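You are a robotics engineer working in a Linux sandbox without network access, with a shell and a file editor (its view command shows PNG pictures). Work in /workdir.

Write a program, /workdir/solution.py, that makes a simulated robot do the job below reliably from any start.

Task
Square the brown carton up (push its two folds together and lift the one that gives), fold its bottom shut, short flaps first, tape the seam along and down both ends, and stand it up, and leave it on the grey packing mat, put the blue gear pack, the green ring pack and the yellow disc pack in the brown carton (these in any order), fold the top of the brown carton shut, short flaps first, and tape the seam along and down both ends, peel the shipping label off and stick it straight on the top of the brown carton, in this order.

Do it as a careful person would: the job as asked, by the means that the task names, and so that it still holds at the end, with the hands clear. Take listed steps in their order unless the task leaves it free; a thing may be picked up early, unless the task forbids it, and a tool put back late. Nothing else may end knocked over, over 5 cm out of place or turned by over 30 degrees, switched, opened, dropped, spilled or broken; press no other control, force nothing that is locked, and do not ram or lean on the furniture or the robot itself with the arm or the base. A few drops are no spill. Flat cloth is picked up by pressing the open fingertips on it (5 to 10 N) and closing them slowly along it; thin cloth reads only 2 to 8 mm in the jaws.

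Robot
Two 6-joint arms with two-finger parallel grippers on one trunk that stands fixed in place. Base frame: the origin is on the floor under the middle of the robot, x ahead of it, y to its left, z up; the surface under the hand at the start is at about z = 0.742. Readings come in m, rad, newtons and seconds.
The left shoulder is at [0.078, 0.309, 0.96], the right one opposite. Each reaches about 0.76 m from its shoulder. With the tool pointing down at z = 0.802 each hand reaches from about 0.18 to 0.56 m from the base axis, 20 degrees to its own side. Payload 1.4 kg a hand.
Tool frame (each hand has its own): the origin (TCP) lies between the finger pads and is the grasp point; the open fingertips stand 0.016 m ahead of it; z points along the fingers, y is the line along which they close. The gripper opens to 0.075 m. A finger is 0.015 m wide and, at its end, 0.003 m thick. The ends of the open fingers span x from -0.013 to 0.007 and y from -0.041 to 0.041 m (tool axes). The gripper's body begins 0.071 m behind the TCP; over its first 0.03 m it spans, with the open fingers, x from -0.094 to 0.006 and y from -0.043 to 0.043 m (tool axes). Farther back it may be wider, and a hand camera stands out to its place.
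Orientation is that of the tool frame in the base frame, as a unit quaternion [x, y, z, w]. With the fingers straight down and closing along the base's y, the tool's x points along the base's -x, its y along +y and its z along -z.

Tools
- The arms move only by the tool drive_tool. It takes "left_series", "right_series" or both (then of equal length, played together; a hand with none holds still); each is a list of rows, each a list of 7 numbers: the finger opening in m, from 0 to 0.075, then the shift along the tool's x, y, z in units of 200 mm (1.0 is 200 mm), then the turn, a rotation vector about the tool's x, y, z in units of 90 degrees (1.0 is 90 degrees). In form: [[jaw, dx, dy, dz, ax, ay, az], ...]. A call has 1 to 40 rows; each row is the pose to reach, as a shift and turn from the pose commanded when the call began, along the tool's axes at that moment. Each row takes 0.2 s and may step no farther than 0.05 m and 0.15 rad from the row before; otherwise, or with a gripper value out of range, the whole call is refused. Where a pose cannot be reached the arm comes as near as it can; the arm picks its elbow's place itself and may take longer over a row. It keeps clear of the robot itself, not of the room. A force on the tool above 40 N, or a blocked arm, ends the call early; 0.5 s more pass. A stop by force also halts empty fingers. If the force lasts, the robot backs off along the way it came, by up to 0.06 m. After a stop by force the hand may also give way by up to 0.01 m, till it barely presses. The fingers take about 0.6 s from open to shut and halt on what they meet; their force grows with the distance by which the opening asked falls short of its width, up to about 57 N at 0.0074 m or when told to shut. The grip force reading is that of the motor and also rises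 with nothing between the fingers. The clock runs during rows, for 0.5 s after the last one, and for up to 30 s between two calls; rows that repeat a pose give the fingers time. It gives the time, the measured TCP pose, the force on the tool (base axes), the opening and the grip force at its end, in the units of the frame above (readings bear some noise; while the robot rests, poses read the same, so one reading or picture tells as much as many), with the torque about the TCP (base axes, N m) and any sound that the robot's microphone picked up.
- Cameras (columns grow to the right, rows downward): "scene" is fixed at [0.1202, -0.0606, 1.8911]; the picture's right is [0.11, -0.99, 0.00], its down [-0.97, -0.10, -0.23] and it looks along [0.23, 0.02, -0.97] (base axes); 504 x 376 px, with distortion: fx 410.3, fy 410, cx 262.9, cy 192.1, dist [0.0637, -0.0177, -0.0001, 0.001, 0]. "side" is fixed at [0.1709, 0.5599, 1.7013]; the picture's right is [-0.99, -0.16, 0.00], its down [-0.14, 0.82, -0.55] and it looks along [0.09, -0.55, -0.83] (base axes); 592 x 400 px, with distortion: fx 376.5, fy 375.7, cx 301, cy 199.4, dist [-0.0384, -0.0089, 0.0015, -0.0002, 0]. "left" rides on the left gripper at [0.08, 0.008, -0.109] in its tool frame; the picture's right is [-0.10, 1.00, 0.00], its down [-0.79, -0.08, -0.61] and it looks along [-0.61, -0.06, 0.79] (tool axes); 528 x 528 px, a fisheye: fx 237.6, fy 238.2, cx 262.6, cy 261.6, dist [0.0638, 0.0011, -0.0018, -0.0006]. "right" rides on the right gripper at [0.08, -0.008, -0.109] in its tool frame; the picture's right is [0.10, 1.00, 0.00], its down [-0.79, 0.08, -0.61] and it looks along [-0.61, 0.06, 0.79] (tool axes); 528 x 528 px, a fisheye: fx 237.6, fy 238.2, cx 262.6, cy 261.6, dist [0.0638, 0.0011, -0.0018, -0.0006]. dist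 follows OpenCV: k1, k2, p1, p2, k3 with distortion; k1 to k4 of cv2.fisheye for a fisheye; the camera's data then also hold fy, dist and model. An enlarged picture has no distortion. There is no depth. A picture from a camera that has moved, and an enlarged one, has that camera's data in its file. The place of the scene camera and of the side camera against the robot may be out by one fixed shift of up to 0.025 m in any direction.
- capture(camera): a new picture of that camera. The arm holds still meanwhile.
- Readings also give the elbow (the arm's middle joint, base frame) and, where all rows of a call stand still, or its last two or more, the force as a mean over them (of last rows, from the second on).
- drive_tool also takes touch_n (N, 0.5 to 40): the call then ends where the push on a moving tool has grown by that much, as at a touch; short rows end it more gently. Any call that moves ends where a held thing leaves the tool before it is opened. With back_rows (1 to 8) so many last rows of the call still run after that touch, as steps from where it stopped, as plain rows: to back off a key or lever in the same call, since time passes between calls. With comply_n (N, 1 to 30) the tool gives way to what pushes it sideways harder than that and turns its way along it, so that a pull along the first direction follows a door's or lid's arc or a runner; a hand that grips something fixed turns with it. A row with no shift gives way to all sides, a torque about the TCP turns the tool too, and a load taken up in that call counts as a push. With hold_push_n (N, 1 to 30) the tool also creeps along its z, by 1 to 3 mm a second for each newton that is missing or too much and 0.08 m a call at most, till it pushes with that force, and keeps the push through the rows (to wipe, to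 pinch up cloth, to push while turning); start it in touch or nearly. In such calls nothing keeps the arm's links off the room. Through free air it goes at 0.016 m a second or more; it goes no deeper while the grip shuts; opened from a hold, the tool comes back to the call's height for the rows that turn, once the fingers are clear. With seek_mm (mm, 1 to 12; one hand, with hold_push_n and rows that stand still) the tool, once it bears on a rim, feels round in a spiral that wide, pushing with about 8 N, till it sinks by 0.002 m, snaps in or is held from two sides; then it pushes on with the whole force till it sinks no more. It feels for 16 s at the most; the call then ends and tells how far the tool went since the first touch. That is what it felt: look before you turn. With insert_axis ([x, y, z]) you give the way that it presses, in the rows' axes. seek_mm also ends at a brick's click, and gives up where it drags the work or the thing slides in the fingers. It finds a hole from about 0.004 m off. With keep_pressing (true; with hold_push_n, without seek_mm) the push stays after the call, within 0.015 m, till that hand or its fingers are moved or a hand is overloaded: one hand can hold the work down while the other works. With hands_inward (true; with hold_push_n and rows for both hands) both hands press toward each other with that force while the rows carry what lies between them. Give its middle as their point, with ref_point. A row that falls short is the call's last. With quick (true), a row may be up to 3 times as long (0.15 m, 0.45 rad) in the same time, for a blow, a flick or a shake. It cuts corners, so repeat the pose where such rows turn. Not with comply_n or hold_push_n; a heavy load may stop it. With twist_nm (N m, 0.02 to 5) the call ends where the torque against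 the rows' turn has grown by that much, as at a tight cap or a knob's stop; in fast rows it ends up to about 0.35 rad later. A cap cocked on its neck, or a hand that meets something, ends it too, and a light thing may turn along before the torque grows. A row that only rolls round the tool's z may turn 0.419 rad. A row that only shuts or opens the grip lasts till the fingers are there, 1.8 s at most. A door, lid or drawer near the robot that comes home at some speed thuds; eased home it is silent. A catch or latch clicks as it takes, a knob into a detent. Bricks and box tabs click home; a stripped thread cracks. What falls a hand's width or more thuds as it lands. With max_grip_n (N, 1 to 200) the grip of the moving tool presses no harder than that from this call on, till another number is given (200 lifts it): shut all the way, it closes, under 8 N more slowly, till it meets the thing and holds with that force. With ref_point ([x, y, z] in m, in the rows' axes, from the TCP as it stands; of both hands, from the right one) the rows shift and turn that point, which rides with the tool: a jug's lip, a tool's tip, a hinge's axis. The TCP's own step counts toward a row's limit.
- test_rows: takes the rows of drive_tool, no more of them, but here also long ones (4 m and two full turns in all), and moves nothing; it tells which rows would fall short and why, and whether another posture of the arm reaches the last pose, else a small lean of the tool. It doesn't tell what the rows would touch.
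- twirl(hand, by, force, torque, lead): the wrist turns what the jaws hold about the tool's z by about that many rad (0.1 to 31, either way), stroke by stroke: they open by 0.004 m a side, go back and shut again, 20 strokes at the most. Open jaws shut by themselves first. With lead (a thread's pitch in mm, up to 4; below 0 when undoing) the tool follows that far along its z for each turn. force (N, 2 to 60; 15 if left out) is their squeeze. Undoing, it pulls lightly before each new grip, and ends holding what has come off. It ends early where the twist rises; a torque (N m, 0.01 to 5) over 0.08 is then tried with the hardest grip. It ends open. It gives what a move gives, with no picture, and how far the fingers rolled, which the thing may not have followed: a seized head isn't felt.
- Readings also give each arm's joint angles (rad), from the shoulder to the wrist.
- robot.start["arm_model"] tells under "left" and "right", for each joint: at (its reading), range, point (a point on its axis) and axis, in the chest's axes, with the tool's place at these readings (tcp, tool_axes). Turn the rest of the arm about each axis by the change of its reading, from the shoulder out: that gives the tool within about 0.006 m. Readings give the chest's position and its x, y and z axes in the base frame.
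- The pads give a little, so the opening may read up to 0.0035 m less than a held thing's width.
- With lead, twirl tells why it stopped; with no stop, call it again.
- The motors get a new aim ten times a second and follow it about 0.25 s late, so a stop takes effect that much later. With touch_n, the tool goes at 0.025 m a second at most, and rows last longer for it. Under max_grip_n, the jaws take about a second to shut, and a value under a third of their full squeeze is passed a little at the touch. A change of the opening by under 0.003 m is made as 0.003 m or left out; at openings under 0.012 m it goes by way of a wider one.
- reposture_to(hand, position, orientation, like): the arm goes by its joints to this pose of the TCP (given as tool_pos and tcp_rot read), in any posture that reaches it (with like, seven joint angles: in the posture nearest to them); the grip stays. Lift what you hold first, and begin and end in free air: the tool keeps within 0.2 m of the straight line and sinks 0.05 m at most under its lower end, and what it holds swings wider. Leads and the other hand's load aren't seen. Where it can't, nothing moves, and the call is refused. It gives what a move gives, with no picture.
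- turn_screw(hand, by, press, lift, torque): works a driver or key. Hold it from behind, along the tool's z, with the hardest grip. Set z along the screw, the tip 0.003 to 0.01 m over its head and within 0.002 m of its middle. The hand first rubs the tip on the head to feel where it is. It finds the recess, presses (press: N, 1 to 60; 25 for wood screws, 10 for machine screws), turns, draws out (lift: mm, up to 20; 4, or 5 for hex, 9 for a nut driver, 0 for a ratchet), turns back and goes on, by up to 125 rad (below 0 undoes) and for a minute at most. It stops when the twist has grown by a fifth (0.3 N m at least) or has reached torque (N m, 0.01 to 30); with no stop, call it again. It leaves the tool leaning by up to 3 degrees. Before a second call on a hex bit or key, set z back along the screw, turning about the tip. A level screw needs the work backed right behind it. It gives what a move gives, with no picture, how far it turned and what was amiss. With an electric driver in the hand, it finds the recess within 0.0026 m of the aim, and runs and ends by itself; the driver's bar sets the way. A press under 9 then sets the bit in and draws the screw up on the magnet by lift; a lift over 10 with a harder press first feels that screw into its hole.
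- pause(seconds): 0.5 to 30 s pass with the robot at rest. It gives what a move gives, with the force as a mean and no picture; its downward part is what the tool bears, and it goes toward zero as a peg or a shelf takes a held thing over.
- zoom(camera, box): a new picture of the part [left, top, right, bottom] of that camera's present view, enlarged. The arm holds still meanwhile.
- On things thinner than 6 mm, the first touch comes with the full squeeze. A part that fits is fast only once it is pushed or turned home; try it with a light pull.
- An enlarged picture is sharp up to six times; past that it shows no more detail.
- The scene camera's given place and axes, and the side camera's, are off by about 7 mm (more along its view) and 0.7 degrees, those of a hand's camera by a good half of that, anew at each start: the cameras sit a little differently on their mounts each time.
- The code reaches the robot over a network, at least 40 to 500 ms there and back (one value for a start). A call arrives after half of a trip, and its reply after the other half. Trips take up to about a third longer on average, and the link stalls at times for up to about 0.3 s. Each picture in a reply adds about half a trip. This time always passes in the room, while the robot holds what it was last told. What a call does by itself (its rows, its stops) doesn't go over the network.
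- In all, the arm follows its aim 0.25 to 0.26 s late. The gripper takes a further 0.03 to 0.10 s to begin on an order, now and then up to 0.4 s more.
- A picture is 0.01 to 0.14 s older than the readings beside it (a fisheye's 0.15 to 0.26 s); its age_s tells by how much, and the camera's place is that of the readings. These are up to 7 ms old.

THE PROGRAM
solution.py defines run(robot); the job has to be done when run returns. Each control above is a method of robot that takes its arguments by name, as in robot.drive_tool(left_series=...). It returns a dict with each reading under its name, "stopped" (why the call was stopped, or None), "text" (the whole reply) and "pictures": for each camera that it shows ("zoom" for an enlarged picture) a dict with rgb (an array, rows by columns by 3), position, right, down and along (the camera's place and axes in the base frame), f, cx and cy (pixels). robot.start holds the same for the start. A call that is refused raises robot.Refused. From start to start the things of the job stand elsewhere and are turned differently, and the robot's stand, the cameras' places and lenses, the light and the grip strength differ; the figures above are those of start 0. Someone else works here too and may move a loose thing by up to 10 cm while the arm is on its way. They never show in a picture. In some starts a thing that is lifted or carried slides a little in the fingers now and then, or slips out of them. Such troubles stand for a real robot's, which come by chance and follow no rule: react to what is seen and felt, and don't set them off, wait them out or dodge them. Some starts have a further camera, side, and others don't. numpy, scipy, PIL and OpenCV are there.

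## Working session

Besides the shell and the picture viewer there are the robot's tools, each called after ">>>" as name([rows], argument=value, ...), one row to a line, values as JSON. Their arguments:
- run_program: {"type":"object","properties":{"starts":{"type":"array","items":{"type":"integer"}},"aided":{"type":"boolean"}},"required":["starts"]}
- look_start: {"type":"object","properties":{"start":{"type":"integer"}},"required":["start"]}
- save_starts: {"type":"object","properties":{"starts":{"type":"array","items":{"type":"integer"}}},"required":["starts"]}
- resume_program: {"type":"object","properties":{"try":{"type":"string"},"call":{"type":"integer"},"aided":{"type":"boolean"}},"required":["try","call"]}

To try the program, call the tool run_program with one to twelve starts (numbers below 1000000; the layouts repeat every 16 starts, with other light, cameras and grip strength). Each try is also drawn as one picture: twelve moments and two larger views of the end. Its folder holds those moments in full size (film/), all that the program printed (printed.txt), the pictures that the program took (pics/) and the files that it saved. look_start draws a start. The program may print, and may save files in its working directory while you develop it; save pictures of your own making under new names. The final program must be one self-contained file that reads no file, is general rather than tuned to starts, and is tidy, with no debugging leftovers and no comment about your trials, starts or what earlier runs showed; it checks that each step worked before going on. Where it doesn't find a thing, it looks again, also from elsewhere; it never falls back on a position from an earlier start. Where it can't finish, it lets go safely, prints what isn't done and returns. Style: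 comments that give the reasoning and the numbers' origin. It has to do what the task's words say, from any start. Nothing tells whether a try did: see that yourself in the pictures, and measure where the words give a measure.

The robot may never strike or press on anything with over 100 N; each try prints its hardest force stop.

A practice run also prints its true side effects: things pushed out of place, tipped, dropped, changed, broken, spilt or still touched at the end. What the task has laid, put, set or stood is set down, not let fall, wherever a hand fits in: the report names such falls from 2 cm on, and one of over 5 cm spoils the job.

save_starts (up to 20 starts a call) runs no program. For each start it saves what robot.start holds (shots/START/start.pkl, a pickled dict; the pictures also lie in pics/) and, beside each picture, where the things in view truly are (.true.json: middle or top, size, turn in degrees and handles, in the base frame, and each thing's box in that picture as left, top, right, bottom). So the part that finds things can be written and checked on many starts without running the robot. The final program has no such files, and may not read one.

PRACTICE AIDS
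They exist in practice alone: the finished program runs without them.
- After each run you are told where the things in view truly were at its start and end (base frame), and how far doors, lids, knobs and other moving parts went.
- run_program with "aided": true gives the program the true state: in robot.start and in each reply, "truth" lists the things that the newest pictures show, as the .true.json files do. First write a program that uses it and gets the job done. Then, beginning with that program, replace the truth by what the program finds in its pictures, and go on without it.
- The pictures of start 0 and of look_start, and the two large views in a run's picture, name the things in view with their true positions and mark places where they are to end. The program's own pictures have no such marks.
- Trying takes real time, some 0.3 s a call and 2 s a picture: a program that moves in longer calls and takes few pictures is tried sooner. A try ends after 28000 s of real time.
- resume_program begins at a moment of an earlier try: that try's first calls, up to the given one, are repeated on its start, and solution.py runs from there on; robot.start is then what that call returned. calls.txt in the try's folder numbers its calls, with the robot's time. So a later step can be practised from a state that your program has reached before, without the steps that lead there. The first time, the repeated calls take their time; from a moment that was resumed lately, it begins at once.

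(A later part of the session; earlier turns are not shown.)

```bash
cd /workdir && cat prog/p7_tape.py
```

```text
# ---------------------------------------------------------------------------------------------------------
# The tape gun. It is drawn from right to left, with the right hand pointing forward and its camera on the side
# of the roll. The wrist can't take the gun that way as it lies at first, so it is turned on the table before.
# ---------------------------------------------------------------------------------------------------------
HANDLE_WIDTH, HANDLE_HEIGHT, HANDLE_OPENING, ROLLER_RADIUS = 0.022, 0.032, 0.06, 0.012
EDGE_SLOPES = -21.6, -7     # of the handle, when its end and the roll or the roller bear the gun
WORKING_GRIP = holding(vec(-0.045, HANDLE[1], -0.018), attitude(0, 10, 180))        # in the gun's frame


def can_take_gun(rig, gun):
    grip = gun.pose @ WORKING_GRIP
    free = rig.freedom(rig.right, np.array([grip, poised(grip)]), HANDLE_OPENING, but=["gun"], beside=FAR_AWAY)
    return free.min() > 0.4 and not rolled(gun)


def height_for(gun, R):
    """The heights at which the gun, with these axes, just touches the table."""
    return TABLE_Z - (R @ carry(inverse(gun.pose), gun.corners()).T)[..., 2, :].min(-1)


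def rolled(gun):
    """By how much the gun lies turned about its handle: 0, or 90 or 180 either way."""
    return 90 * round(math.atan2(*gun.pose[2, 1:3]) / (math.pi / 2))


def see_gun(rig, gun):
    """After a fall it may lie right, on its back, or on either edge."""
    if gun.share > 0 and not rolled(gun):
        return see(rig, gun, [rig.right], 0.015, 8)
    states = [gun, *(copy.copy(gun) for _ in range(3))]
    for state, R in zip(states, turn(Y, (0, 0, *EDGE_SLOPES)) @ turn(X, (0, 180, -90, 90))):
        state.rest = pose(Z * (height_for(state, R) - gun.rest_z), R)
        state.pose = flat_pose(*place(state.pose)[:2], heading(state.pose[:3, 0]), gun.rest_z) @ state.rest
    gun.share = 0
    see(rig, gun, [rig.right], 0.01, 6, others=states[1:], lost=True)


def carry_gun(rig, gun, options, tips=False):
    """Takes the gun by its handle from above, and sets it down elsewhere. Each of the options has a function that
    makes goals, tells the good ones and names a further tool pose that has to be free, and ranges of values for it.
    If reach is short, the hand leans across the handle, which then turns to lie flat in the jaws."""
    arm, level = rig.right, pose(HANDLE * Y, turn(X, -rolled(gun)))

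    def plan(option):
        most_lean, (make_goals, ranges) = option

        def make(along, depth, tilt, lean, way_round, *values):
            grips = level @ holding(np.c_[along, 0 * along, depth], attitude(0, tilt, 180 * (way_round > 0)))
            snug = pose(HANDLE, turn(X, lean)) @ pose(-HANDLE)
            goals, good, further = make_goals(grips, *values)
            way = np.stack([gun.pose @ snug @ grips, goals @ grips, further], 1)
            return only(good, np.concatenate([way, poised(way)], 1)), goals, snug

        grip = [(-0.11, -0.06, -0.045), (-0.019, -0.018, -0.004), (-60, 20, 60), (-most_lean, 0, most_lean), (-1, -0.2, 1)]
        return rig.plan(arm, "move the gun", make, grip + ranges,
                        {0: {"touched": gun.boxes()[:8:2]}, **dict.fromkeys(range(1, 6), {})},
                        gap=HANDLE_OPENING, but=["gun"], beside=FAR_AWAY, tip=0)

    way, goal, snug = first_of(plan, list(itertools.product((0, 40), options)))
    pick_up(rig, arm, gun, way[0], HANDLE_OPENING, HANDLE_HEIGHT if rolled(gun) % 180 else HANDLE_WIDTH, snug=snug)
    arm.source = goal, HANDLE_OPENING, 0, tips
    rig.travel(arm, hovering(goal, 0.04) @ inverse(arm.load))
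    set_down(rig, arm, *arm.source)


def room_for_gun(rig, gun, goals, margin):
    """Whether it lies clear of the rest there, with its roll well on the table."""
    free = [box_gaps(carry_spheres(goals, gun.spheres), box).min(1) for box in rig.obstacles(["gun", "table"])]
    return (np.min(free, 0) > margin) & (carry(goals, ROLL)[:, 0] > rig.mat[0, 3] - 0.15)


def right_gun(rig, gun):
    """Rolls it about its handle, from its back onto an edge, or from an edge toward its right side. The hand can't lie
    flat on the table, so the gun tips the rest of that way by itself, as it does from 65 degrees down."""
    on_edge = rolled(gun) % 180

    def make_goals(grips, x, y, yaw, side, roll, raised):
        side = np.sign(rolled(gun)) if on_edge else np.where(side > 0, 1, -1)
        slopes = 0 if on_edge else np.where(side < 0, *EDGE_SLOPES)
        R = turn(Z, yaw) @ turn(Y, slopes + raised) @ turn(X, side * roll)
        goals = pose(np.c_[x, y, height_for(gun, R)], R)
        return goals, room_for_gun(rig, gun, goals, 0.05), goals @ grips @ pose(-0.04 * Z)

    ranges = [(0.32, 0.52), (-0.68, -0.45), (-180, 180), (-1, 1), (25, 30, 52) if on_edge else (80, 90, 102), (-3, 0, 25)]
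    carry_gun(rig, gun, [(make_goals, ranges)], tips=True)


def move_gun(rig, gun, home, to_home):
    """Carries the gun home, or to a stand near its home at which the working grip can be taken. One that has
    fallen far off or askew goes there bit by bit."""
    if rolled(gun):
        return right_gun(rig, gun)
    start = heading(gun.pose[:3, 0])

    def option(near, share):
        final = near == share == 1

        def make_goals(grips, x, y, yaw):
            ends = place(gun.pose)[:2] * (1 - near) + near * place(home)[:2] + np.c_[x, y]
            goals = flat_pose(*ends.T, start + share * wrap(heading(home[:3, 0]) + yaw - start), gun.rest_z)
            off_mat = carry(goals, ROLL)[:, 1] < rig.mat[1, 3] - MAT_HALF[1] - 0.06
            good = room_for_gun(rig, gun, goals, 0.03) & (off_mat | (not final)) | (final and to_home)
            return goals, good, goals @ (WORKING_GRIP if final and not to_home else grips)

        if final and to_home:
            return make_goals, [(-0.012, 0, 0.012), (-0.012, 0, 0.012), (-8, 0, 8)]
        return make_goals, [(-0.17, np.clip(0.37 - home[0, 3], -0.13, -0.02), 0.02), (-0.04, 0.02, 0.06), (15, 40, 80)]

    carry_gun(rig, gun, [option(*shares) for shares in ((1, 1), (1, 0.6), (1, 0.3), (0.5, 0.5), (0.5, 0.1))])


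class Taping:
    """The plan to lay one strip: up the right wall, along the seam and down the left wall. Places are those of the
    roller's axis, along the carton and up from its top. The gun's pitch is 0 with its handle level and ahead of
    the roller; the normals are the angles of the taped surface, from 0 at the right wall to 180 at the left one."""
    TAIL = 0.056

    def __init__(self, rig, carton, light):
        self.rig, self.carton, self.arm, self.light = rig, carton, rig.right, light
        self.top = carton.pose @ pose(Z * (LONG_CREASE + THICK / 2))
        self.lead = np.zeros(3)     # by how much the aim leads the roller
        self.holding = False        # whether the left hand holds the flaps shut
        wall, on = LENGTH / 2 + THICK + ROLLER_RADIUS, ROLLER_RADIUS
        # Stretches of rows: along, up, the shares of the three pitches (first wall, top, last wall), normal, push.
        # The tape takes from 4 N on. The soft arm would shoot off a corner with that, so these are passed lightly.
        self.stretches = {
            "near": [(wall + 0.02, -self.TAIL, 1, 0, 0, 0, 0)],
            "wall": [(wall, up, 1, 0, 0, 0, 5.5) for up in (-self.TAIL, -0.04, -0.022, -0.009)],
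            "corner": [(wall, -0.007, 1, 0, 0, 0, 0.5), (wall - 0.003, on, 0.9, 0.1, 0, 45, 0),
                       (0.102, on + 0.002, 0.8, 0.2, 0, 90, 0)],
            "first": [(a, on, 1 - u, u, 0, 90, 7.5) for a, u in ((0.1, 0.2), (0.085, 0.4), (0.065, 0.65), (0.045, 0.85))],
            "seam": [(a, on, 0, 1, 0, 90, 7) for a in np.linspace(0.02, -0.08, 5)] + [(-0.1, on, 0, 1, 0, 90, 5.5)],
            "off": [(-0.106, on, 0, 1, 0, 90, 0.5), (-wall - 0.016, on, 0, 0.8, 0.2, 90, 0),
                    (-wall - 0.016, 0, 0, 0.3, 0.7, 135, 0), (-wall - 0.012, -0.011, 0, 0, 1, 180, 0)],
            "far": [(-wall, up, 0, 0, 1, 180, 5) for up in np.linspace(-0.011, -self.TAIL, 4)],
            "lift": [(-wall, -self.TAIL, 0, 0, 1, 180, 0), (-wall - 0.006, -self.TAIL - 0.006, 0, 0, 1, 180, 0)],
            # The roll keeps the blade from reaching the tape here. Drawn out by 0.095 m, the tape parts at the tail.
            "part": [(-wall - out, up - self.TAIL, 0, u, 1 - u, 180, 0) for out, up, u in (
                (0.04, 0, 0.2), (0.07, 0.015, 0.6), (0.09, 0.035, 1), (0.1, 0.06, 1), (0.1, 0.09, 1))]}
        # The flatter the gun stands at the last wall, the better; steeper, it leaves the left arm more room.
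        options = list(itertools.product((0.3, 0.05), (-4, 2, 6, 10, 14), [True])) + [(0.05, -4, False)] * (not light)
        self.keys, self.pitches, self.hold, self.far_hold = first_of(self.plan, options)

    def tools(self, rows, pitches):
        rows = np.array(rows, float)
        R = turn(Y, pitches @ rows[:, 2:5].T) @ turn(X, 90)
        return self.top @ holding(np.c_[rows[:, 0], 0 * rows[:, 0], rows[:, 1]], R, ROLLER) @ inverse(self.arm.load)

    def plan(self, option):
        """The gun's way, and the left hand's two holds beside it."""
        (enough, far, held), rig, shut = option, self.rig, self.carton.posed(front=90, back=90).boxes()
        rows = [self.stretches[name][-1] for name in ("near", "corner", "first", "seam", "off", "far", "part")]
        front, back = self.carton.angle("front"), self.carton.angle("back")
        over_edges = axes(self.top) @ (0, FLAP / 2 * (sind(front) - sind(back)), FLAP * cosd(min(front, back, 45)) + 0.02)

        def make_draw(*pitches):
            return self.tools(rows, np.transpose(pitches)), np.transpose(pitches)

        def make_hold(along, azimuth, tilt):
            # The open fingers press a long flap each, near the left end.
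            R = attitude(azimuth, tilt)
            way = self.top @ holding(np.outer(along, X), R, leading(R, -Z) * (1, 0, 1))
            return np.stack([shifted(way, over_edges), way], 1), leading(R, -Z) * (1, 0, 1)

        def make_far_hold(along, across, azimuth, tilt, roll):
            # The hand reaches over the right one and presses on the top, so that the carton stands the roller.
            R = attitude(azimuth, tilt, roll)
            way = self.top @ holding(np.c_[along, across, 0 * along], R, leading(R, -Z))
            return np.stack([hovering(way, 0.03), way], 1), leading(R, -Z)

        keys, pitches = rig.plan(self.arm, "draw the tape", make_draw, [(88, 100, 108), (50, 62, 75), far + vec(-4, 0, 3)],
                                 dict.fromkeys(range(7), {}), enough, but=["carton"], beside=FAR_AWAY, touched=shut)
        beside = self.arm.spheres(self.arm.joints(keys)[0])
        # The robot keeps the links apart by their commands, and that of the pressing left arm lies lower.
        beside[4:, HAND_SPHERES:ARM_SPHERES, 2] += 0.02 if self.light else 0.012
        far_hold = held and rig.plan(
            rig.left, "hold the carton", make_far_hold, [(-0.1, -0.04), (-0.066, 0.066), (-40, 50), (30, 75), (-70, 70)],
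            {0: {}, 1: {}}, enough, gap=0, but=["carton"], beside=np.vstack(beside[4:6]), touched=shut[:4])
        hold = rig.plan(rig.left, "hold the flaps", make_hold, [(-0.09, -0.06, -0.04), (-20, 0, 35), (20, 35, 56)],
                        {0: {"gap": OPEN}, 1: {"gap": 0.022, "beside": np.vstack(beside[:3])}}, enough,
                        but=["carton"], beside=beside[0], touched=shut)
        return keys, pitches, hold, far_hold

    def reach(self, row, tolerance=None, harder=0):
        """Draws the roller to a row, if need be again till it is within the tolerance. The arm is so soft that its
        push on the surface can be set outright, while along that the lag has to be worked off. Tells how far the
        surface has given way."""
        rig, arm, T = self.rig, self.arm, self.tools([row], self.pitches)[0]
        arm.point = carry(arm.load, ROLLER)
        normal = axes(self.top) @ turn(Y, -row[5]) @ X
        along = np.eye(3) - np.outer(normal, normal) * (row[6] > 0)
        ways, pushes = {}, {arm: -(row[6] + harder) * normal}
        if self.holding:        # the left hand takes up most of the push on the wall
            ways[rig.left] = rig.left.aim
            pushes[rig.left] = rig.left.bearable(np.clip(-0.75 * pushes[arm] @ self.top[:3, 0], 2, 4.5) * self.top[:3, 0] - 14 * Z)
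        for _ in range(4 if tolerance else 1):
            rig.move({**ways, arm: shifted(T, along @ self.lead)}, pushes, step=0.008, least=2, rest=1)
            miss = carry(T, arm.point) - arm.where()
            self.lead = np.clip(along @ (self.lead + 0.6 * miss), -0.03, 0.03)
            taped(rig, self, '%.1f' % (row[6] + harder), T)  #dev
            if row[5] == 90 and row[6] > 0 and miss @ normal > 0.018:
                raise Mishap("the roller has missed the carton")
            if norm(along @ miss) < (tolerance or 0):
                break
        if norm(along @ miss) > 0.045 and not rig.hears("snap"):
            raise Mishap("the gun is caught")
        return miss @ normal

    def roll(self, name, tolerance=0.012):
        """Goes through a stretch. Tape that takes is heard coming off the roll; if it isn't, the roller goes over
        the stretch again, harder. Tells whether it took."""
        rows = self.stretches[name]
        for harder in (0, 2):
            self.rig.heard = []
            for row in rows:
                given = self.reach(row, tolerance * (row is rows[-1] or row is rows[0] and harder > 0), harder)
            if name == "wall" and given > 0.006:        # the carton has slid
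                self.top = self.top @ pose(-X * (given - 0.003))
            if rows[-1][6] < 4 or self.rig.hears("rip"):
                return True
            note('   no rip', name)  #dev
        return False

    def hold_shut(self):
        """The open left fingers land outside the edges of the long flaps and close in as these go down, since near
        their edges they take less force. The soft arm would slide off one of them, so its lag across the seam is
        worked off on the way. It leans toward the roller, which spares its wrist."""
        rig, arm, (way, self.rig.left.point) = self.rig, self.rig.left, self.hold
        front, back = self.carton.angle("front"), self.carton.angle("back")
        rest, across, lead = min((front + back) / 2, 90), self.top[:3, 1], 0
        rig.travel(arm, way[0], OPEN)
        check_carton(rig, arm, self.carton)
        for jaw, angle in ((OPEN, rest - 6), (OPEN, 55), (0.056, 66), (0.04, 78), (0.028, 90)):
            height = (WIDTH - jaw) / 2 / math.tan(math.radians(max(angle, rest - 6)))
            T = shifted(way[1], height * Z + across * FLAP / 2 * (sind(front) - sind(back)) * min((90 - angle) / 50, 1))
            # A flap's force grows from where it rests to where it has been folded before; both take up to 13 N.
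            arm.jaw, force = jaw, 13 * (np.clip((angle / rest - 1) / 0.85, 0, 1) if angle < 90 else 1)
            for _ in range(4):
                rig.move({arm: shifted(T, lead * across)}, {arm: arm.bearable(force * (0.17 * self.top[:3, 0] - Z))},
                         step=0.008, least=2, rest=1)
                miss = carry(T, arm.point) - arm.where()
                lead, force = lead + 0.7 * miss @ across, force + 1.5 * (miss[2] < -0.004)
                held(rig, self, angle, miss, lead)  #dev
                if abs(miss @ across) < 0.003 and miss[2] > -0.004 or abs(miss @ across) > 0.018:
                    break
            if abs(miss @ across) > 0.009:
                raise Mishap("the fingers slide off the flaps")
        self.carton.form = self.carton.posed(front=49, back=49).form    # as they would spring back
        if miss[2] < -0.006:
            raise Mishap("the flaps don't go down")
        self.holding = True

    def begin(self):
        rig, carton, (left, right), (hold, _) = self.rig, self.carton, self.rig.arms, self.hold
        rig.travel(right, self.keys[0])
        self.hold_shut()
        watch(rig, left, level=1)  #dev
        see_held(rig, right)
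        self.roll("near", 0.004)
        if not self.roll("wall"):
            raise Mishap("the tape doesn't take")
        self.roll("corner", 0.004)
        self.roll("first")
        rig.move({left: [hold[1], hovering(hold[1], 0.015), hovering(hold[1], 0.02) @ pose(-0.03 * Z)]},
                 {left: np.zeros((3, 3))}, least=2)
        carton.form, self.holding = carton.posed(front=90, back=90).form, False
        rig.park(left)

    def finish(self):
        rig, left = self.rig, self.rig.left
        self.roll("seam", 0.007)
        self.roll("off", 0.005)
        see_held(rig, self.arm)
        if self.far_hold:
            hold, left.point = self.far_hold
            rig.travel(left, hold[0], 0)
            rig.move({left: hold[1]}, step=0.01)
            rig.move({left: hold[1]}, {left: left.bearable(-(11 if self.light else 5) * Z)}, least=3, rest=1)
        self.roll("far", 0.008)

    def part(self):
        rig, left = self.rig, self.rig.left
        self.roll("lift")
        if self.far_hold:
            rig.move({left: self.far_hold[0][::-1]}, {left: np.zeros((2, 3))}, least=2)
            rig.park(left)
        for row in self.stretches["part"]:
            self.reach(row)
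            if rig.hears("snap"):
                break


def tape_lies(rig, carton):
    """Whether the strip shows all along the seam and on both end walls. It is 0.048 m wide, and more orange than the
    card beside it."""
    top, across = carton.pose @ pose(Z * (LONG_CREASE + THICK / 2)), np.arange(-0.064, 0.065, 0.004)
    for arm in rig.arms:
        outward = MIRROR[arm.name] * X
        track = np.vstack([np.outer((0.1, 0.07, 0.04, 0.01), outward),
                           outward * (LENGTH / 2 + THICK) - np.outer((0.012, 0.022, 0.032), Z)])
        points = carry(top, track[:, None] + np.outer(across, Y))
        view = look_from(rig, arm, np.vstack(points), (0.2, 0.3), (30, 55), facing=axes(top) @ outward)
        tints = view.tint(view.sample(view.log, view.project(points))).sum(-1)
        contrast = np.median(tints[:, np.abs(across) < 0.014], 1) - np.median(tints[:, np.abs(across) > 0.038], 1)
        strip_seen(rig, carton, view, contrast, unit(place(view.frame) - points[5, 16]) @ axes(top))  #dev
        if contrast[:4].min() < 0.2 or np.median(contrast[4:]) < 0.045:
            return False
    return True
```

```bash
cd /workdir && cat prog/p4_things.py
```

```text
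# ---------------------------------------------------------------------------------------------------------
# The things of the job, as sets of boxes that are fitted to the pictures
# ---------------------------------------------------------------------------------------------------------
def cast(eye, points, frames, halves):
    """Where the rays from the eye through the points enter each box: 1 is at the point, inf is a miss."""
    turned = np.swapaxes(axes(frames), -1, -2).astype(np.float32)
    start = turned @ (eye - place(frames))[..., None].astype(np.float32)
    pace = 1 / (turned @ (points - eye).T.astype(np.float32) + 1e-9)
    middle, reach = -start * pace, halves[:, :, None].astype(np.float32) * np.abs(pace)
    enter, leave = (middle - reach).max(-2), (middle + reach).min(-2)
    return np.where((enter < leave) & (enter > 0), enter, np.float32(np.inf))


def box_edges(halves, spacing):
    """Points along the edges of boxes: the box's number, the place, the direction, and both faces' normals."""
    rows = []
    for part, half in enumerate(halves):
        for k, i, j in itertools.product(range(3), (-1, 1), (-1, 1)):
            along, one, two = np.roll(np.eye(3), -k, 0) * vec(1, i, j)[:, None]
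            count = int(2 * half[k] / spacing)
            rows += [np.r_[part, (one + two + along * u) * half, along, one, two]
                     for u in (np.arange(count) + 0.5) / max(count, 1) * 2 - 1]
    rows = np.array(rows)
    return (rows[:, 0].astype(int), *np.split(rows[:, 1:], 4, 1))


class Thing:
    """A rigid thing. `parts` are its boxes: colour, pose in the thing's frame, half sizes. `unseen` are more
    boxes, which count only for keeping clear; `spheres` stand for it while it is carried."""

    def __init__(self, name, parts, rest_z, spacing=0.006, unseen=(), mass=0, spheres=None):
        self.name, self.rest_z, self.unseen, self.mass, self.spheres = name, rest_z, unseen, mass, spheres
        self.colours, self.local, self.halves = (np.array(column) for column in zip(*parts))
        self.edges = box_edges(self.halves, spacing)
        self.pose, self.form = None, np.zeros(0)        # `form` holds the angles of what can move in it
        self.share = 0                                  # of its outline that fitted at the last look
        self.rest = np.eye(4)                           # how it lies, if a fall has turned it out of its flat pose

    def layout(self, form):
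        return self.local

    def frames(self, x):
        """The poses of its boxes, for a twist from where it is thought to be, followed by a form."""
        return nudged(self.pose, x[..., :6])[..., None, :, :] @ self.layout(x[..., 6:])

    def boxes(self):
        return list(zip(self.pose @ self.layout(self.form), self.halves)) + [
            (self.pose @ frame, half) for frame, half in self.unseen]

    def corners(self):
        signs = np.array(list(itertools.product((-1, 1), repeat=3)))
        return np.vstack([carry(frame, signs * half) for frame, half in self.boxes()])

    def outline(self, view, frames):
        """The visible edges beyond which the camera sees the room, another colour or something well behind."""
        part, local, along, one, two = self.edges
        eye, R = place(view.frame), axes(frames)[part]
        points, first, second = (np.einsum("nij,nj->ni", R, v) for v in (local, one, two))
        points += place(frames)[part]
        rim = ((eye - points) * first).sum(1) * ((eye - points) * second).sum(1) < 0
        part, local, along, one, two, points, first, second = (
            column[rim] for column in (*self.edges, points, first, second))
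        inside, outside = (cast(eye, points + way * (first + second), frames, self.halves) for way in (-5e-4, 5e-4))
        distance = norm(points - eye)
        alone = np.isinf(outside.min(0)) | (self.colours[outside.argmin(0)] != self.colours[part])
        keep = ((1 - inside.min(0)) * distance < 0.004) & (alone | ((outside.min(0) - 1) * distance > 0.015))
        colours, alone = self.colours[part[keep]], alone[keep]

        def accept(log_inside, log_outside):
            good = np.zeros(log_inside.shape[:-1], bool)
            for colour in set(colours):
                mine = colours == colour
                good[mine] = view.coloured(log_inside[mine], colour, pale=True) & ~(
                    alone[mine, None] & view.coloured(log_outside[mine], colour))
            return good

        return part[keep], local[keep], along[keep], (one + two)[keep], accept

    def likeness(self, views, spread, rng):
        """A score for guesses: the rays through the thing that show its colour, less those that don't."""
        corners = self.corners()
        points = rng.uniform(corners.min(0) - spread - 0.015, corners.max(0) + spread + 0.015, (300, 3))
        shown = [np.array([view.shows(points, colour) for colour in self.colours]) for view in views]
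        rays = np.arange(len(points))
        most = max(sum((s[0] > 0).sum() for s in shown), 20)

        def score(guesses):
            total = 0
            for view, colours in zip(views, shown):
                depth = cast(place(view.frame), points, self.frames(guesses), self.halves)
                total = total + (colours[depth.argmin(-2), rays] * np.isfinite(depth.min(-2))).sum(-1)
            return total / most

        return lambda guesses: np.concatenate([score(g) for g in np.array_split(guesses, len(guesses) // 100 + 1)])

    def fit(self, views, sd, counts=(), reaches=(6, 4, 3, 2), pivot=None):
        """Corrects pose and form, which may be off by about `sd` (a twist about its origin or a `pivot`, then the
        form's angles). With `counts` a rough search by its colour comes first."""
        x = mean = np.r_[np.zeros(6), self.form]
        modes = np.diag(sd)
        modes[3:6, :3] = 0 if pivot is None else np.cross(modes[3:6, 3:6], place(self.pose) - pivot)
        cov, rng = modes.T @ modes, np.random.default_rng(0)
        if counts:
            x = search(self.likeness(views, 1.5 * sd[:3], rng), mean, cov, counts, rng)
        x, _, self.share = refine(views, self.frames, self.outline, x, mean, cov, reaches)
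        self.pose, self.form = nudged(self.pose, x[:6]), x[6:]
        return self.share

    def merit(self, views):
        """How well the last fit explains the pictures; a true one gives 0.7 or more as a rule."""
        return self.share

    def spots(self, views, mat):
        """The places on the table where most pictures show its colour, at about the height of its middle; the
        likeliest first."""
        points = carry(mat, np.moveaxis(np.mgrid[-0.2:0.3:0.008, -0.56:0.6:0.008, 0:1], 0, -1)[:, :, 0])
        points[..., 2] = self.rest_z
        votes = np.array([view.shows(points, self.colours[0]) for view in views])
        agreed = np.where(votes > 0, votes, 1.5 * votes).sum(0) / (np.abs(votes).sum(0) + 1 + len(views) / 8)
        size = max(np.sort(self.halves[0])[1] / 0.008, 2)
        agreed = ndimage.gaussian_filter(np.maximum(agreed, 0), 0.7 * size)
        peaks = (agreed == ndimage.maximum_filter(agreed, int(3 * size))) & (agreed > max(0.05, agreed.max() / 4))
        return points[peaks][np.argsort(-agreed[peaks])[:3]]


def on_table(shift, yaw):
    """The doubt of a pose on the table; its height and tilt are known but for errors of the cameras."""
    return np.r_[shift, shift, 0.0015, np.radians([0.5, 0.5, yaw])]


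def nearest_views(views, point, count):
    return sorted((view for view in views if view.sees(point)), key=lambda v: norm(place(v.frame) - point))[:count]


# Sizes of the packs, the gun and the feeder were measured in pictures.
PACK_SIZES = {"blue": vec(0.092, 0.048, 0.028), "green": vec(0.094, 0.048, 0.03), "yellow": vec(0.05, 0.05, 0.028)}
PACK_MASSES = {"blue": 0.35, "green": 0.3, "yellow": 0.2}       # weighed in the hand, like the gun
# The gun's frame: x from the handle to the head, y away from the roller's side, z along the roll's axis.
ROLL, ROLLER, HANDLE = vec(0.0368, 0.009, 0.001), vec(0.1415, -0.0505, 0), vec(-0.087, -0.018, 0)
# The feeder's frame: the label sticks out toward -y.
LABEL_HALF, LABEL_PLACE = vec(0.036, 0.023, 0.0003), vec(0, -0.06, 0.038)


def new_pack(colour):
    size = PACK_SIZES[colour]
    end = (size[0] - size[1]) / 2 * X
    return Thing(colour + " pack", [(colour, np.eye(4), size / 2)], TABLE_Z + size[2] / 2, 0.004,
                 mass=PACK_MASSES[colour], spheres=beads(-end, end, 3, 0.028))


def new_gun():
    roll = [("orange", pose(ROLL, turn(Z, angle)), vec(0.053, 0.0106, 0.024)) for angle in np.arange(8) * 22.5]
    spheres = np.vstack([np.c_[ROLL + turn(Z, np.arange(6) * 60) @ X * 0.028, np.full(6, 0.029)],
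                         beads(HANDLE - X * 0.055, HANDLE + X * 0.055, 5, 0.017),
                         *(beads(ROLLER + Z * z, vec(0.1, -0.025, z), 3, 0.015) for z in (-0.016, 0.016))])
    return Thing("gun", roll + [("red", pose(HANDLE), vec(0.064, 0.0095, 0.0155))], TABLE_Z + 0.029,
                 unseen=[(pose((0.12, -0.04, 0)), vec(0.033, 0.023, 0.029))], mass=0.38, spheres=spheres)


def new_feeder():
    parts = [("dark", np.eye(4), vec(0.06, 0.059, 0.0375)), ("white", pose(LABEL_PLACE), LABEL_HALF)]
    return Thing("feeder", parts, TABLE_Z + 0.0375, 0.004)


# The carton, measured in pictures: length and width between its creases, thickness, and the flaps' length.
# The long flaps' creases lie 4 mm farther out than those of the short ones.
LENGTH, WIDTH, THICK, FLAP = 0.22, 0.15, 0.0035, 0.075
LONG_CREASE, SHORT_CREASE = 0.0505, 0.0466
FRICTION = 0.5      # of card on the mat, or under a pack
FORM = "shear", "front", "right", "back", "left"


class Carton(Thing):
    """Its frame has x along its length and z toward the end that is being worked on. That end points up when
    the carton stands, and toward the flat pose's -y when it lies. The form holds the angle between its walls
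    (90 when square), then the fold of the four flaps of that end and of the far end (0 open, 90 shut), in the
    order front (-y), right (+x), back, left."""

    def __init__(self):
        lengths, creases = (LENGTH, WIDTH) * 2, (LONG_CREASE, SHORT_CREASE) * 2
        walls = [vec(length, THICK, 2 * crease) / 2 for length, crease in zip(lengths, creases)]
        flaps = [vec(length - 0.007, THICK, FLAP) / 2 for length in lengths]
        super().__init__("carton", [("card", np.eye(4), half) for half in walls + flaps + flaps], MAT_Z, 0.008)
        self.form, self.standing = np.r_[2.0, np.zeros(8)], False

    def layout(self, form):
        shear, none = form[..., 0], 0 * form[..., 0]
        side = np.stack([cosd(shear), sind(shear), none], -1) * WIDTH / 2
        # A lying carton rests on its front wall, so its middle sinks as it shears.
        middle = np.stack([none, (sind(shear) - 1) * WIDTH / 2 * (not self.standing), none], -1)
        walls = np.stack([pose(middle + offset, turn(Z, angle)) for offset, angle in (
            (-side, none), (X * LENGTH / 2, shear), (side, none + 180), (-X * LENGTH / 2, shear + 180))], -3)
        walls = walls @ pose(-Y * THICK / 2)
        creases = np.outer((LONG_CREASE, SHORT_CREASE) * 2, Z)
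        near = walls @ pose(creases, turn(X, -form[..., 1:5])) @ pose(Z * FLAP / 2)
        far = walls @ pose(-creases, turn(X, form[..., 5:9])) @ pose(-Z * FLAP / 2)
        return np.concatenate([walls, near, far], -3)

    def posed(self, pose=None, **angles):
        """A copy that stands otherwise; `angles` may name shear, front, right, back and left."""
        other = copy.copy(self)
        other.pose = self.pose if pose is None else pose
        other.form = np.array([angles.get(name, now) for name, now in itertools.zip_longest(FORM, self.form)])
        return other

    def crease(self, flap):
        """The frame of a flap's crease, by name: x along it, y into the carton, z along the open flap."""
        side = FORM.index(flap) - 1
        return self.pose @ self.layout(self.form)[side] @ pose(Z * self.halves[side, 2])

    def angle(self, name):
        return self.form[FORM.index(name)]

    def evidence(self, views, flap, angles):
        """How well each angle of a flap explains the pictures: by the edges that show where they should, and by the
        card's colour where no other part lies behind. The weights were fitted to some 900 pictured flaps."""
        part = 3 + FORM.index(flap)
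        frames = self.pose @ self.layout(np.array([self.posed(**{flap: angle}).form for angle in angles]))
        edges = [sum((found[0] == part).sum() - 0.6 * (sought == part).sum() for found, sought in (
            match(view, self.outline, state, 2) for view in views)) for state in frames]
        rng, total = np.random.default_rng(0), ndimage.gaussian_filter1d(edges, 0.5)
        points = np.vstack([carry(frame, rng.uniform(-1, 1, (12, 3)) * self.halves[part]) for frame in frames[:, part]])
        for view in views:
            eye, shown = place(view.frame), np.maximum(*(view.shows(points, colour) for colour in ("card", "orange")))
            alone = np.isinf(np.delete(cast(eye, points, frames[0], self.halves), part, 0).min(0))
            hit = np.isfinite(cast(eye, points, frames[:, part], self.halves[[part] * len(angles)]))
            total += hit @ (alone * shown * np.where(shown > 0, 10, 27)) / len(angles)
        return total

    def scan(self, views, flaps, trust):
        """Tries every angle of these flaps, which stand about alike. A hidden one stays as it is thought to be."""
        angles = np.arange(-20, 170 if flaps[0] in ("left", "right") else 96, 2.5)
        scores = [self.evidence(views, flap, angles) - 4 * (angles > 115)
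                  + trust * np.exp(-((angles - self.angle(flap)) / 8) ** 2) for flap in flaps]
        apart = np.abs(angles - angles[ndimage.maximum_filter1d(scores, 5).sum(0).argmax()]) > 6
        self.form = self.posed(**{flap: angles[(score - 1e3 * apart).argmax()] for flap, score in zip(flaps, scores)}).form

    def tape_shows(self, views):
        """Whether the tape's colour shows along the middle of the standing carton's top, if any picture tells."""
        line = carry(self.foot, np.c_[np.linspace(-0.09, 0.09, 10), np.zeros(10), np.full(10, self.corners()[:, 2].max() - MAT_Z)])
        return sum(view.shows(line, "orange").sum() for view in views) > 0

    def merit(self, views):
        """Wrong states share many edges with the true one, so its silhouette has to fit, too. Only the tape tells
        which end of a half-shut carton is up."""
        corners = self.corners()
        points = np.random.default_rng(0).uniform(corners.min(0) - (0.04, 0.04, 0), corners.max(0) + 0.04, (2000, 3))
        frames, both, either = self.pose @ self.layout(self.form), 0, 1
        for view in views:
            hit = np.isfinite(cast(place(view.frame), points, frames, self.halves).min(0))
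            shown = np.where(hit, np.maximum(*(view.shows(points, colour) for colour in ("card", "orange"))), view.shows(points, "card"))
            both, either = both + (hit & (shown > 0)).sum(), either + (hit & (shown < 0) | (shown > 0)).sum()
        upside_down = self.standing and self.form[1] < 20 and self.tape_shows(views)
        return self.share - 2 * max(0.9 - both / either, 0) - 0.3 * upside_down

    def half_turned(self):
        """The same carton, with front and back, and right and left, named the other way round."""
        other = self.posed(self.pose @ pose(0 * Z, turn(Z, 180)))
        other.form = self.form[[0, 3, 4, 1, 2, 7, 8, 5, 6]]
        return other

    def turned_over(self):
        """The same carton, worked on at its other end. It has yet to be laid somewhere."""
        other = copy.copy(self)
        other.form = np.r_[180 - self.form[0], self.form[[7, 6, 5, 8, 3, 2, 1, 4]]]
        return other

    def tumbled(self):
        """How the half-shut carton may come to rest near its place: on either end, or on a long wall."""
        shut_up, open_up = (self.turned_over(), self) if self.form[5] > 45 else (self, self.turned_over())
        states = [copy.copy(state) for state in (shut_up, open_up, open_up, open_up)]
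        for state, yaw, standing in zip(states, (0, 0, 0, 180), (True, True, False, False)):
            state.lay(*place(self.pose)[:2], wrap(self.yaw + 90, 180) - 90 + yaw, standing)
        return states

    def lay(self, x, y, yaw, standing):
        """Thinks of it as resting on the mat there."""
        self.standing = standing
        height = LONG_CREASE + (THICK / 2 if self.form[5] > 45 else FLAP) if standing else WIDTH / 2 + THICK
        self.pose = flat_pose(x, y, yaw, MAT_Z + height) @ pose(0 * Z, turn(X, 0 if standing else 90))

    @property
    def yaw(self):
        return heading(self.pose[:3, 0])

    @property
    def foot(self):
        """The flat pose on the mat under its middle."""
        return flat_pose(*place(self.pose)[:2], self.yaw, MAT_Z)


def find_anywhere(thing, views, mat, good=0.55):
    """Finds a thing that rests on the table, wherever and however it is turned. Its colour tells about where
    it is; the likeliest turns are then fitted one by one, till the share `good` of its outline fits."""
    rng, fits, form = np.random.default_rng(0), [(0, thing.pose, thing.form)], thing.form
    # The carton's ends look much alike, so once it is known it isn't thought to have swapped them.
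    yaw, span = (thing.yaw, math.pi) if isinstance(thing, Carton) and thing.pose is not None else (0, 2 * math.pi)
    for point in thing.spots(views, mat):
        near = nearest_views(views, point, 4)
        if not near or fits[-1][0] > good:
            continue
        thing.pose, thing.form = pose(point) @ thing.rest, form
        if isinstance(thing, Carton):
            thing.lay(*point[:2], yaw, thing.standing)
        size, start = np.ptp(thing.corners(), axis=0).max(), thing.pose
        guesses = np.tile(np.r_[np.zeros(6), form], (8, 120, 1))
        guesses[..., 5] = (np.arange(-4, 4)[:, None] + rng.random((8, 120))) * span / 8
        guesses[..., :3] = rng.normal(0, 0.008 + 0.1 * size, (8, 120, 3)) * (1, 1, 0) - spin(
            Z, guesses[..., 5]) @ (place(thing.local[0]) * (1, 1, 0))
        scores = thing.likeness(near, size * vec(0.3, 0.3, 0), rng)(np.vstack(guesses)).reshape(8, -1)
        for sector in np.argsort(-scores.max(1)):
            thing.pose, thing.form = nudged(start, guesses[sector, scores[sector].argmax(), :6]), form
            thing.fit(near, np.r_[on_table(0.015, 12), np.full(len(form), 0.5)], (300, 120, 120))
            fits.append((thing.share, thing.pose, thing.form))
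            if thing.share > good:
                break
    thing.share, thing.pose, thing.form = max(fits, key=lambda fit: fit[0])
    return thing.share


def face_flat_right(carton, views):
    """A flat carton's outline is the same after a half turn, but the dark slots between its upper flaps lie off
    its middle, toward the left fold."""
    darkness = []
    for way in (1, -1):
        lines = np.array([[(way * (WIDTH - LENGTH) / 2 + x, side * y, 0.011) for x in np.arange(-6, 7) * 0.002]
                          for side in (-1, 1) for y in np.arange(0.06, 0.12, 0.01)])
        points = carry(carton.foot, lines)
        dips = [(np.median(log, -1) - log.min(-1))[view.sees(points).all(-1)]
                for view in views for log in [view.sample(view.log[..., 1], view.project(points))]]
        darkness.append(np.concatenate(dips + [[0]]).mean())
    note('   slots', fmt(darkness, 1, 2), level=2)  #dev
    if darkness[1] > darkness[0]:
        carton.lay(*place(carton.pose)[:2], carton.yaw + 180, False)
        carton.fit(views, np.r_[on_table(0.004, 2), np.full(9, 0.5)])


def look_from(rig, arm, points, distance=(0.22, 0.42), elevation=(35, 80), avoid=(), facing=0 * Z):
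    """Takes the hand by a short way to where its camera shows the points and much of the mat's outline, and
    takes a picture. It keeps away from the places of the views `avoid`, and toward the side `facing`."""
    for farther in (0, 0.08, 0.2):
        tools, share = viewpoints(rig, arm, points, np.add(distance, farther), np.subtract(elevation, (50 * farther, 0)))
        if len(tools) > 3:
            break
    else:
        raise Mishap(f"the {arm.name} camera finds no place to look from")
    way = norm((arm.joints(tools)[0] - arm.joints(arm.aim)[0]) * (1, 1, 1, 0.6, 0.6, 0.4))
    merit = 4 * share + in_sight(arm, tools, carry(rig.mat, MAT_POINTS[::6])) - 0.5 * way
    eyes = carry(tools, camera_place(arm.name))
    merit += 5 * unit(eyes - points.mean(0)) @ facing
    for view in avoid:
        merit -= np.exp(-(norm(eyes - place(view.frame)) / 0.15) ** 2)
    rig.travel(arm, tools[merit.argmax()])
    arm.idle = True
    return take_view(rig, arm)


def see(rig, thing, arms, shift=0.008, yaw=4, form=(), scan=(), others=(), lost=False):
    """Looks at a thing with the cameras of these arms and corrects its pose, which may be off by about so much
    (m, degrees), and its form. The flaps named in `scan` may have any angle, and `others` are further states in
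    which it may be. If none of them fits there, they are sought farther off, and at last, or at once if it is `lost`,
    all over the table."""
    size, guesses, seen = np.ptp(thing.corners(), axis=0).max(), [thing, *others], []
    for attempt in range(3):
        for arm in arms:
            seen.append(look_from(rig, arm, guesses[0].corners(), (0.12 + 0.35 * size, 0.22 + 0.7 * size), avoid=seen))
        views, fits = seen[-len(arms):], []
        for effort in range(2 * lost, 3):
            for trial in map(copy.copy, guesses):
                if effort == 2:
                    find_anywhere(trial, views, rig.mat, 0.7 if lost else 0.55)
                sd = np.r_[on_table(shift + 0.035 * (effort == 1), yaw + 10 * (effort == 1)), form]
                trial.fit(views, sd, (1000, 400, 400, 400) * (effort == 1), (10, 7, 5, 3, 2))
                if scan:
                    trial.scan(views, scan, 4)
                    for flap in [flap for flap in FORM[1:] if effort and flap not in scan]:
                        trial.scan(views, [flap], 15)
                    trial.fit(views, np.r_[on_table(0.003, 2), np.full(9, 2)], reaches=(3, 2))
                fits.append((trial.merit(views), trial))
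            merit, best = max(fits, key=lambda fit: fit[0])
            note('   fits', fmt([f for f, _ in fits], 1, 2), level=2 - (effort > 0))  #dev
            if merit > 0.66 - 0.04 * effort - 0.06 * attempt:
                report(rig, best, views, (thing.pose, thing.form))  #dev
                vars(thing).update(vars(best))
                return views
        for arm in rig.arms:
            around = carry(rig.mat, MAT_POINTS[::4] - 0.25 * MIRROR[arm.name] * Y)
            seen.append(look_from(rig, arm, around, (0.3, 0.55), avoid=seen))
        guesses = sorted(map(copy.copy, guesses), key=lambda guess: -find_anywhere(guess, seen, rig.mat))
    raise Mishap(f"the {thing.name} is not to be seen")


def confirm(rig, arm, thing):
    """A last look from where the hand waits, since someone may have moved the thing meanwhile. Gives the small
    correction by which the hand's way has to be moved."""
    view, before = take_view(rig, arm), (thing.pose, thing.form)
    thing.fit([view], np.r_[on_table(0.004, 2), np.full(len(thing.form), 1)], reaches=(12, 8, 5, 3))
    report(rig, thing, [view], before)  #dev
    if thing.share < 0.25 or norm(place(thing.pose) - place(before[0])) > 0.012:
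        thing.pose, thing.form = before
        raise Mishap(f"the {thing.name} is no longer where it was")
    return thing.pose @ inverse(before[0])


# ---------------------------------------------------------------------------------------------------------
# Picking up and setting down
# ---------------------------------------------------------------------------------------------------------
def hovering(T, height=0.06):
    return shifted(T, height * Z)


def poised(T):
    """Where the hand waits before a grip: above it and, if the hand leans, a little back, which takes less reach."""
    return hovering(T, 0.035) @ pose(-0.03 * Z)


def pick_up(rig, arm, thing, grip, opening, width, squeeze=200, snug=np.eye(4)):
    """Takes a thing at the tool pose `grip`, where it is `width` thick, and lifts it a little. `snug` is the turn
    that the shutting jaws give it, in its own frame."""
    arm.point = TIP
    rig.travel(arm, poised(grip), opening)
    grip = confirm(rig, arm, thing) @ grip
    rig.settle(arm, blend(grip, poised(grip), 0.55), 0.002)
    rig.settle(arm, grip, 0.002, step=0.012)
    rig.set_jaw(arm, 0, max_grip_n=squeeze)
    if abs(arm.gap - width) > 0.006:
        rig.set_jaw(arm, opening)
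        rig.move({arm: poised(grip)})
        raise Mishap(f"the {thing.name} wasn't caught")
    rig.things.remove(thing)
    arm.held, arm.load, arm.source = thing, inverse(arm.pose) @ thing.pose @ snug, (thing.pose, opening)
    rig.move({arm: blend(grip, poised(grip), 0.7)}, step=0.012, rest=1)
    see_held(rig, arm)


def see_held(rig, arm):
    """Corrects how the load sits in the hand: it sinks round the fingers' pads and may slide between them."""
    thing, view = arm.held, take_view(rig, arm)
    view.frame, thing.pose = view.mount, arm.load
    before = arm.load, thing.form  #dev
    thing.fit([view], np.r_[0.004, 0.002, 0.002, np.radians([0.5, 4, 1])], reaches=(24, 16, 10, 6, 4, 3), pivot=0 * Z)
    report(rig, thing, [view], before)  #dev
    if thing.share > 0.2:
        arm.load = thing.pose
    thing.pose = arm.pose @ arm.load


def set_down(rig, arm, goal, opening, above=0, tips=False):
    """Lowers the load from just over its goal till it rests there (or is so much above), and draws the hand up. If
    it then `tips` over, the fingers are drawn out from under it first, and its pose is no longer known."""
    thing, arm.point = arm.held, place(arm.load)
    T = hovering(goal, above) @ inverse(arm.load)
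    rig.settle(arm, hovering(T, 0.012), 0.002, step=0.012)
    rig.move({arm: shifted(arm.aim, -0.013 * Z)}, step=0.004)
    arm.held = None
    rig.things.append(thing)
    # Were the aim left lower than the load lets the hand go, the fingers would hit the table on opening.
    rig.move({arm: hovering(arm.aim, max(-arm.lag()[2] - 0.003, 0))}, least=2, rest=1)
    thing.pose = flat_pose(*place(arm.pose @ arm.load)[:2], heading((arm.pose @ arm.load)[:3, 0]), place(goal)[2])
    rig.set_jaw(arm, opening)
    if tips:
        rig.move({arm: arm.aim @ pose(-0.04 * Z)}, step=0.01)
        thing.share = 0
    rig.move({arm: poised(arm.aim)}, step=0.015)
    arm.idle = True


def put_back(rig, arm):
    rig.travel(arm, hovering(arm.source[0]) @ inverse(arm.load))
    see_held(rig, arm)
    set_down(rig, arm, *arm.source)
```

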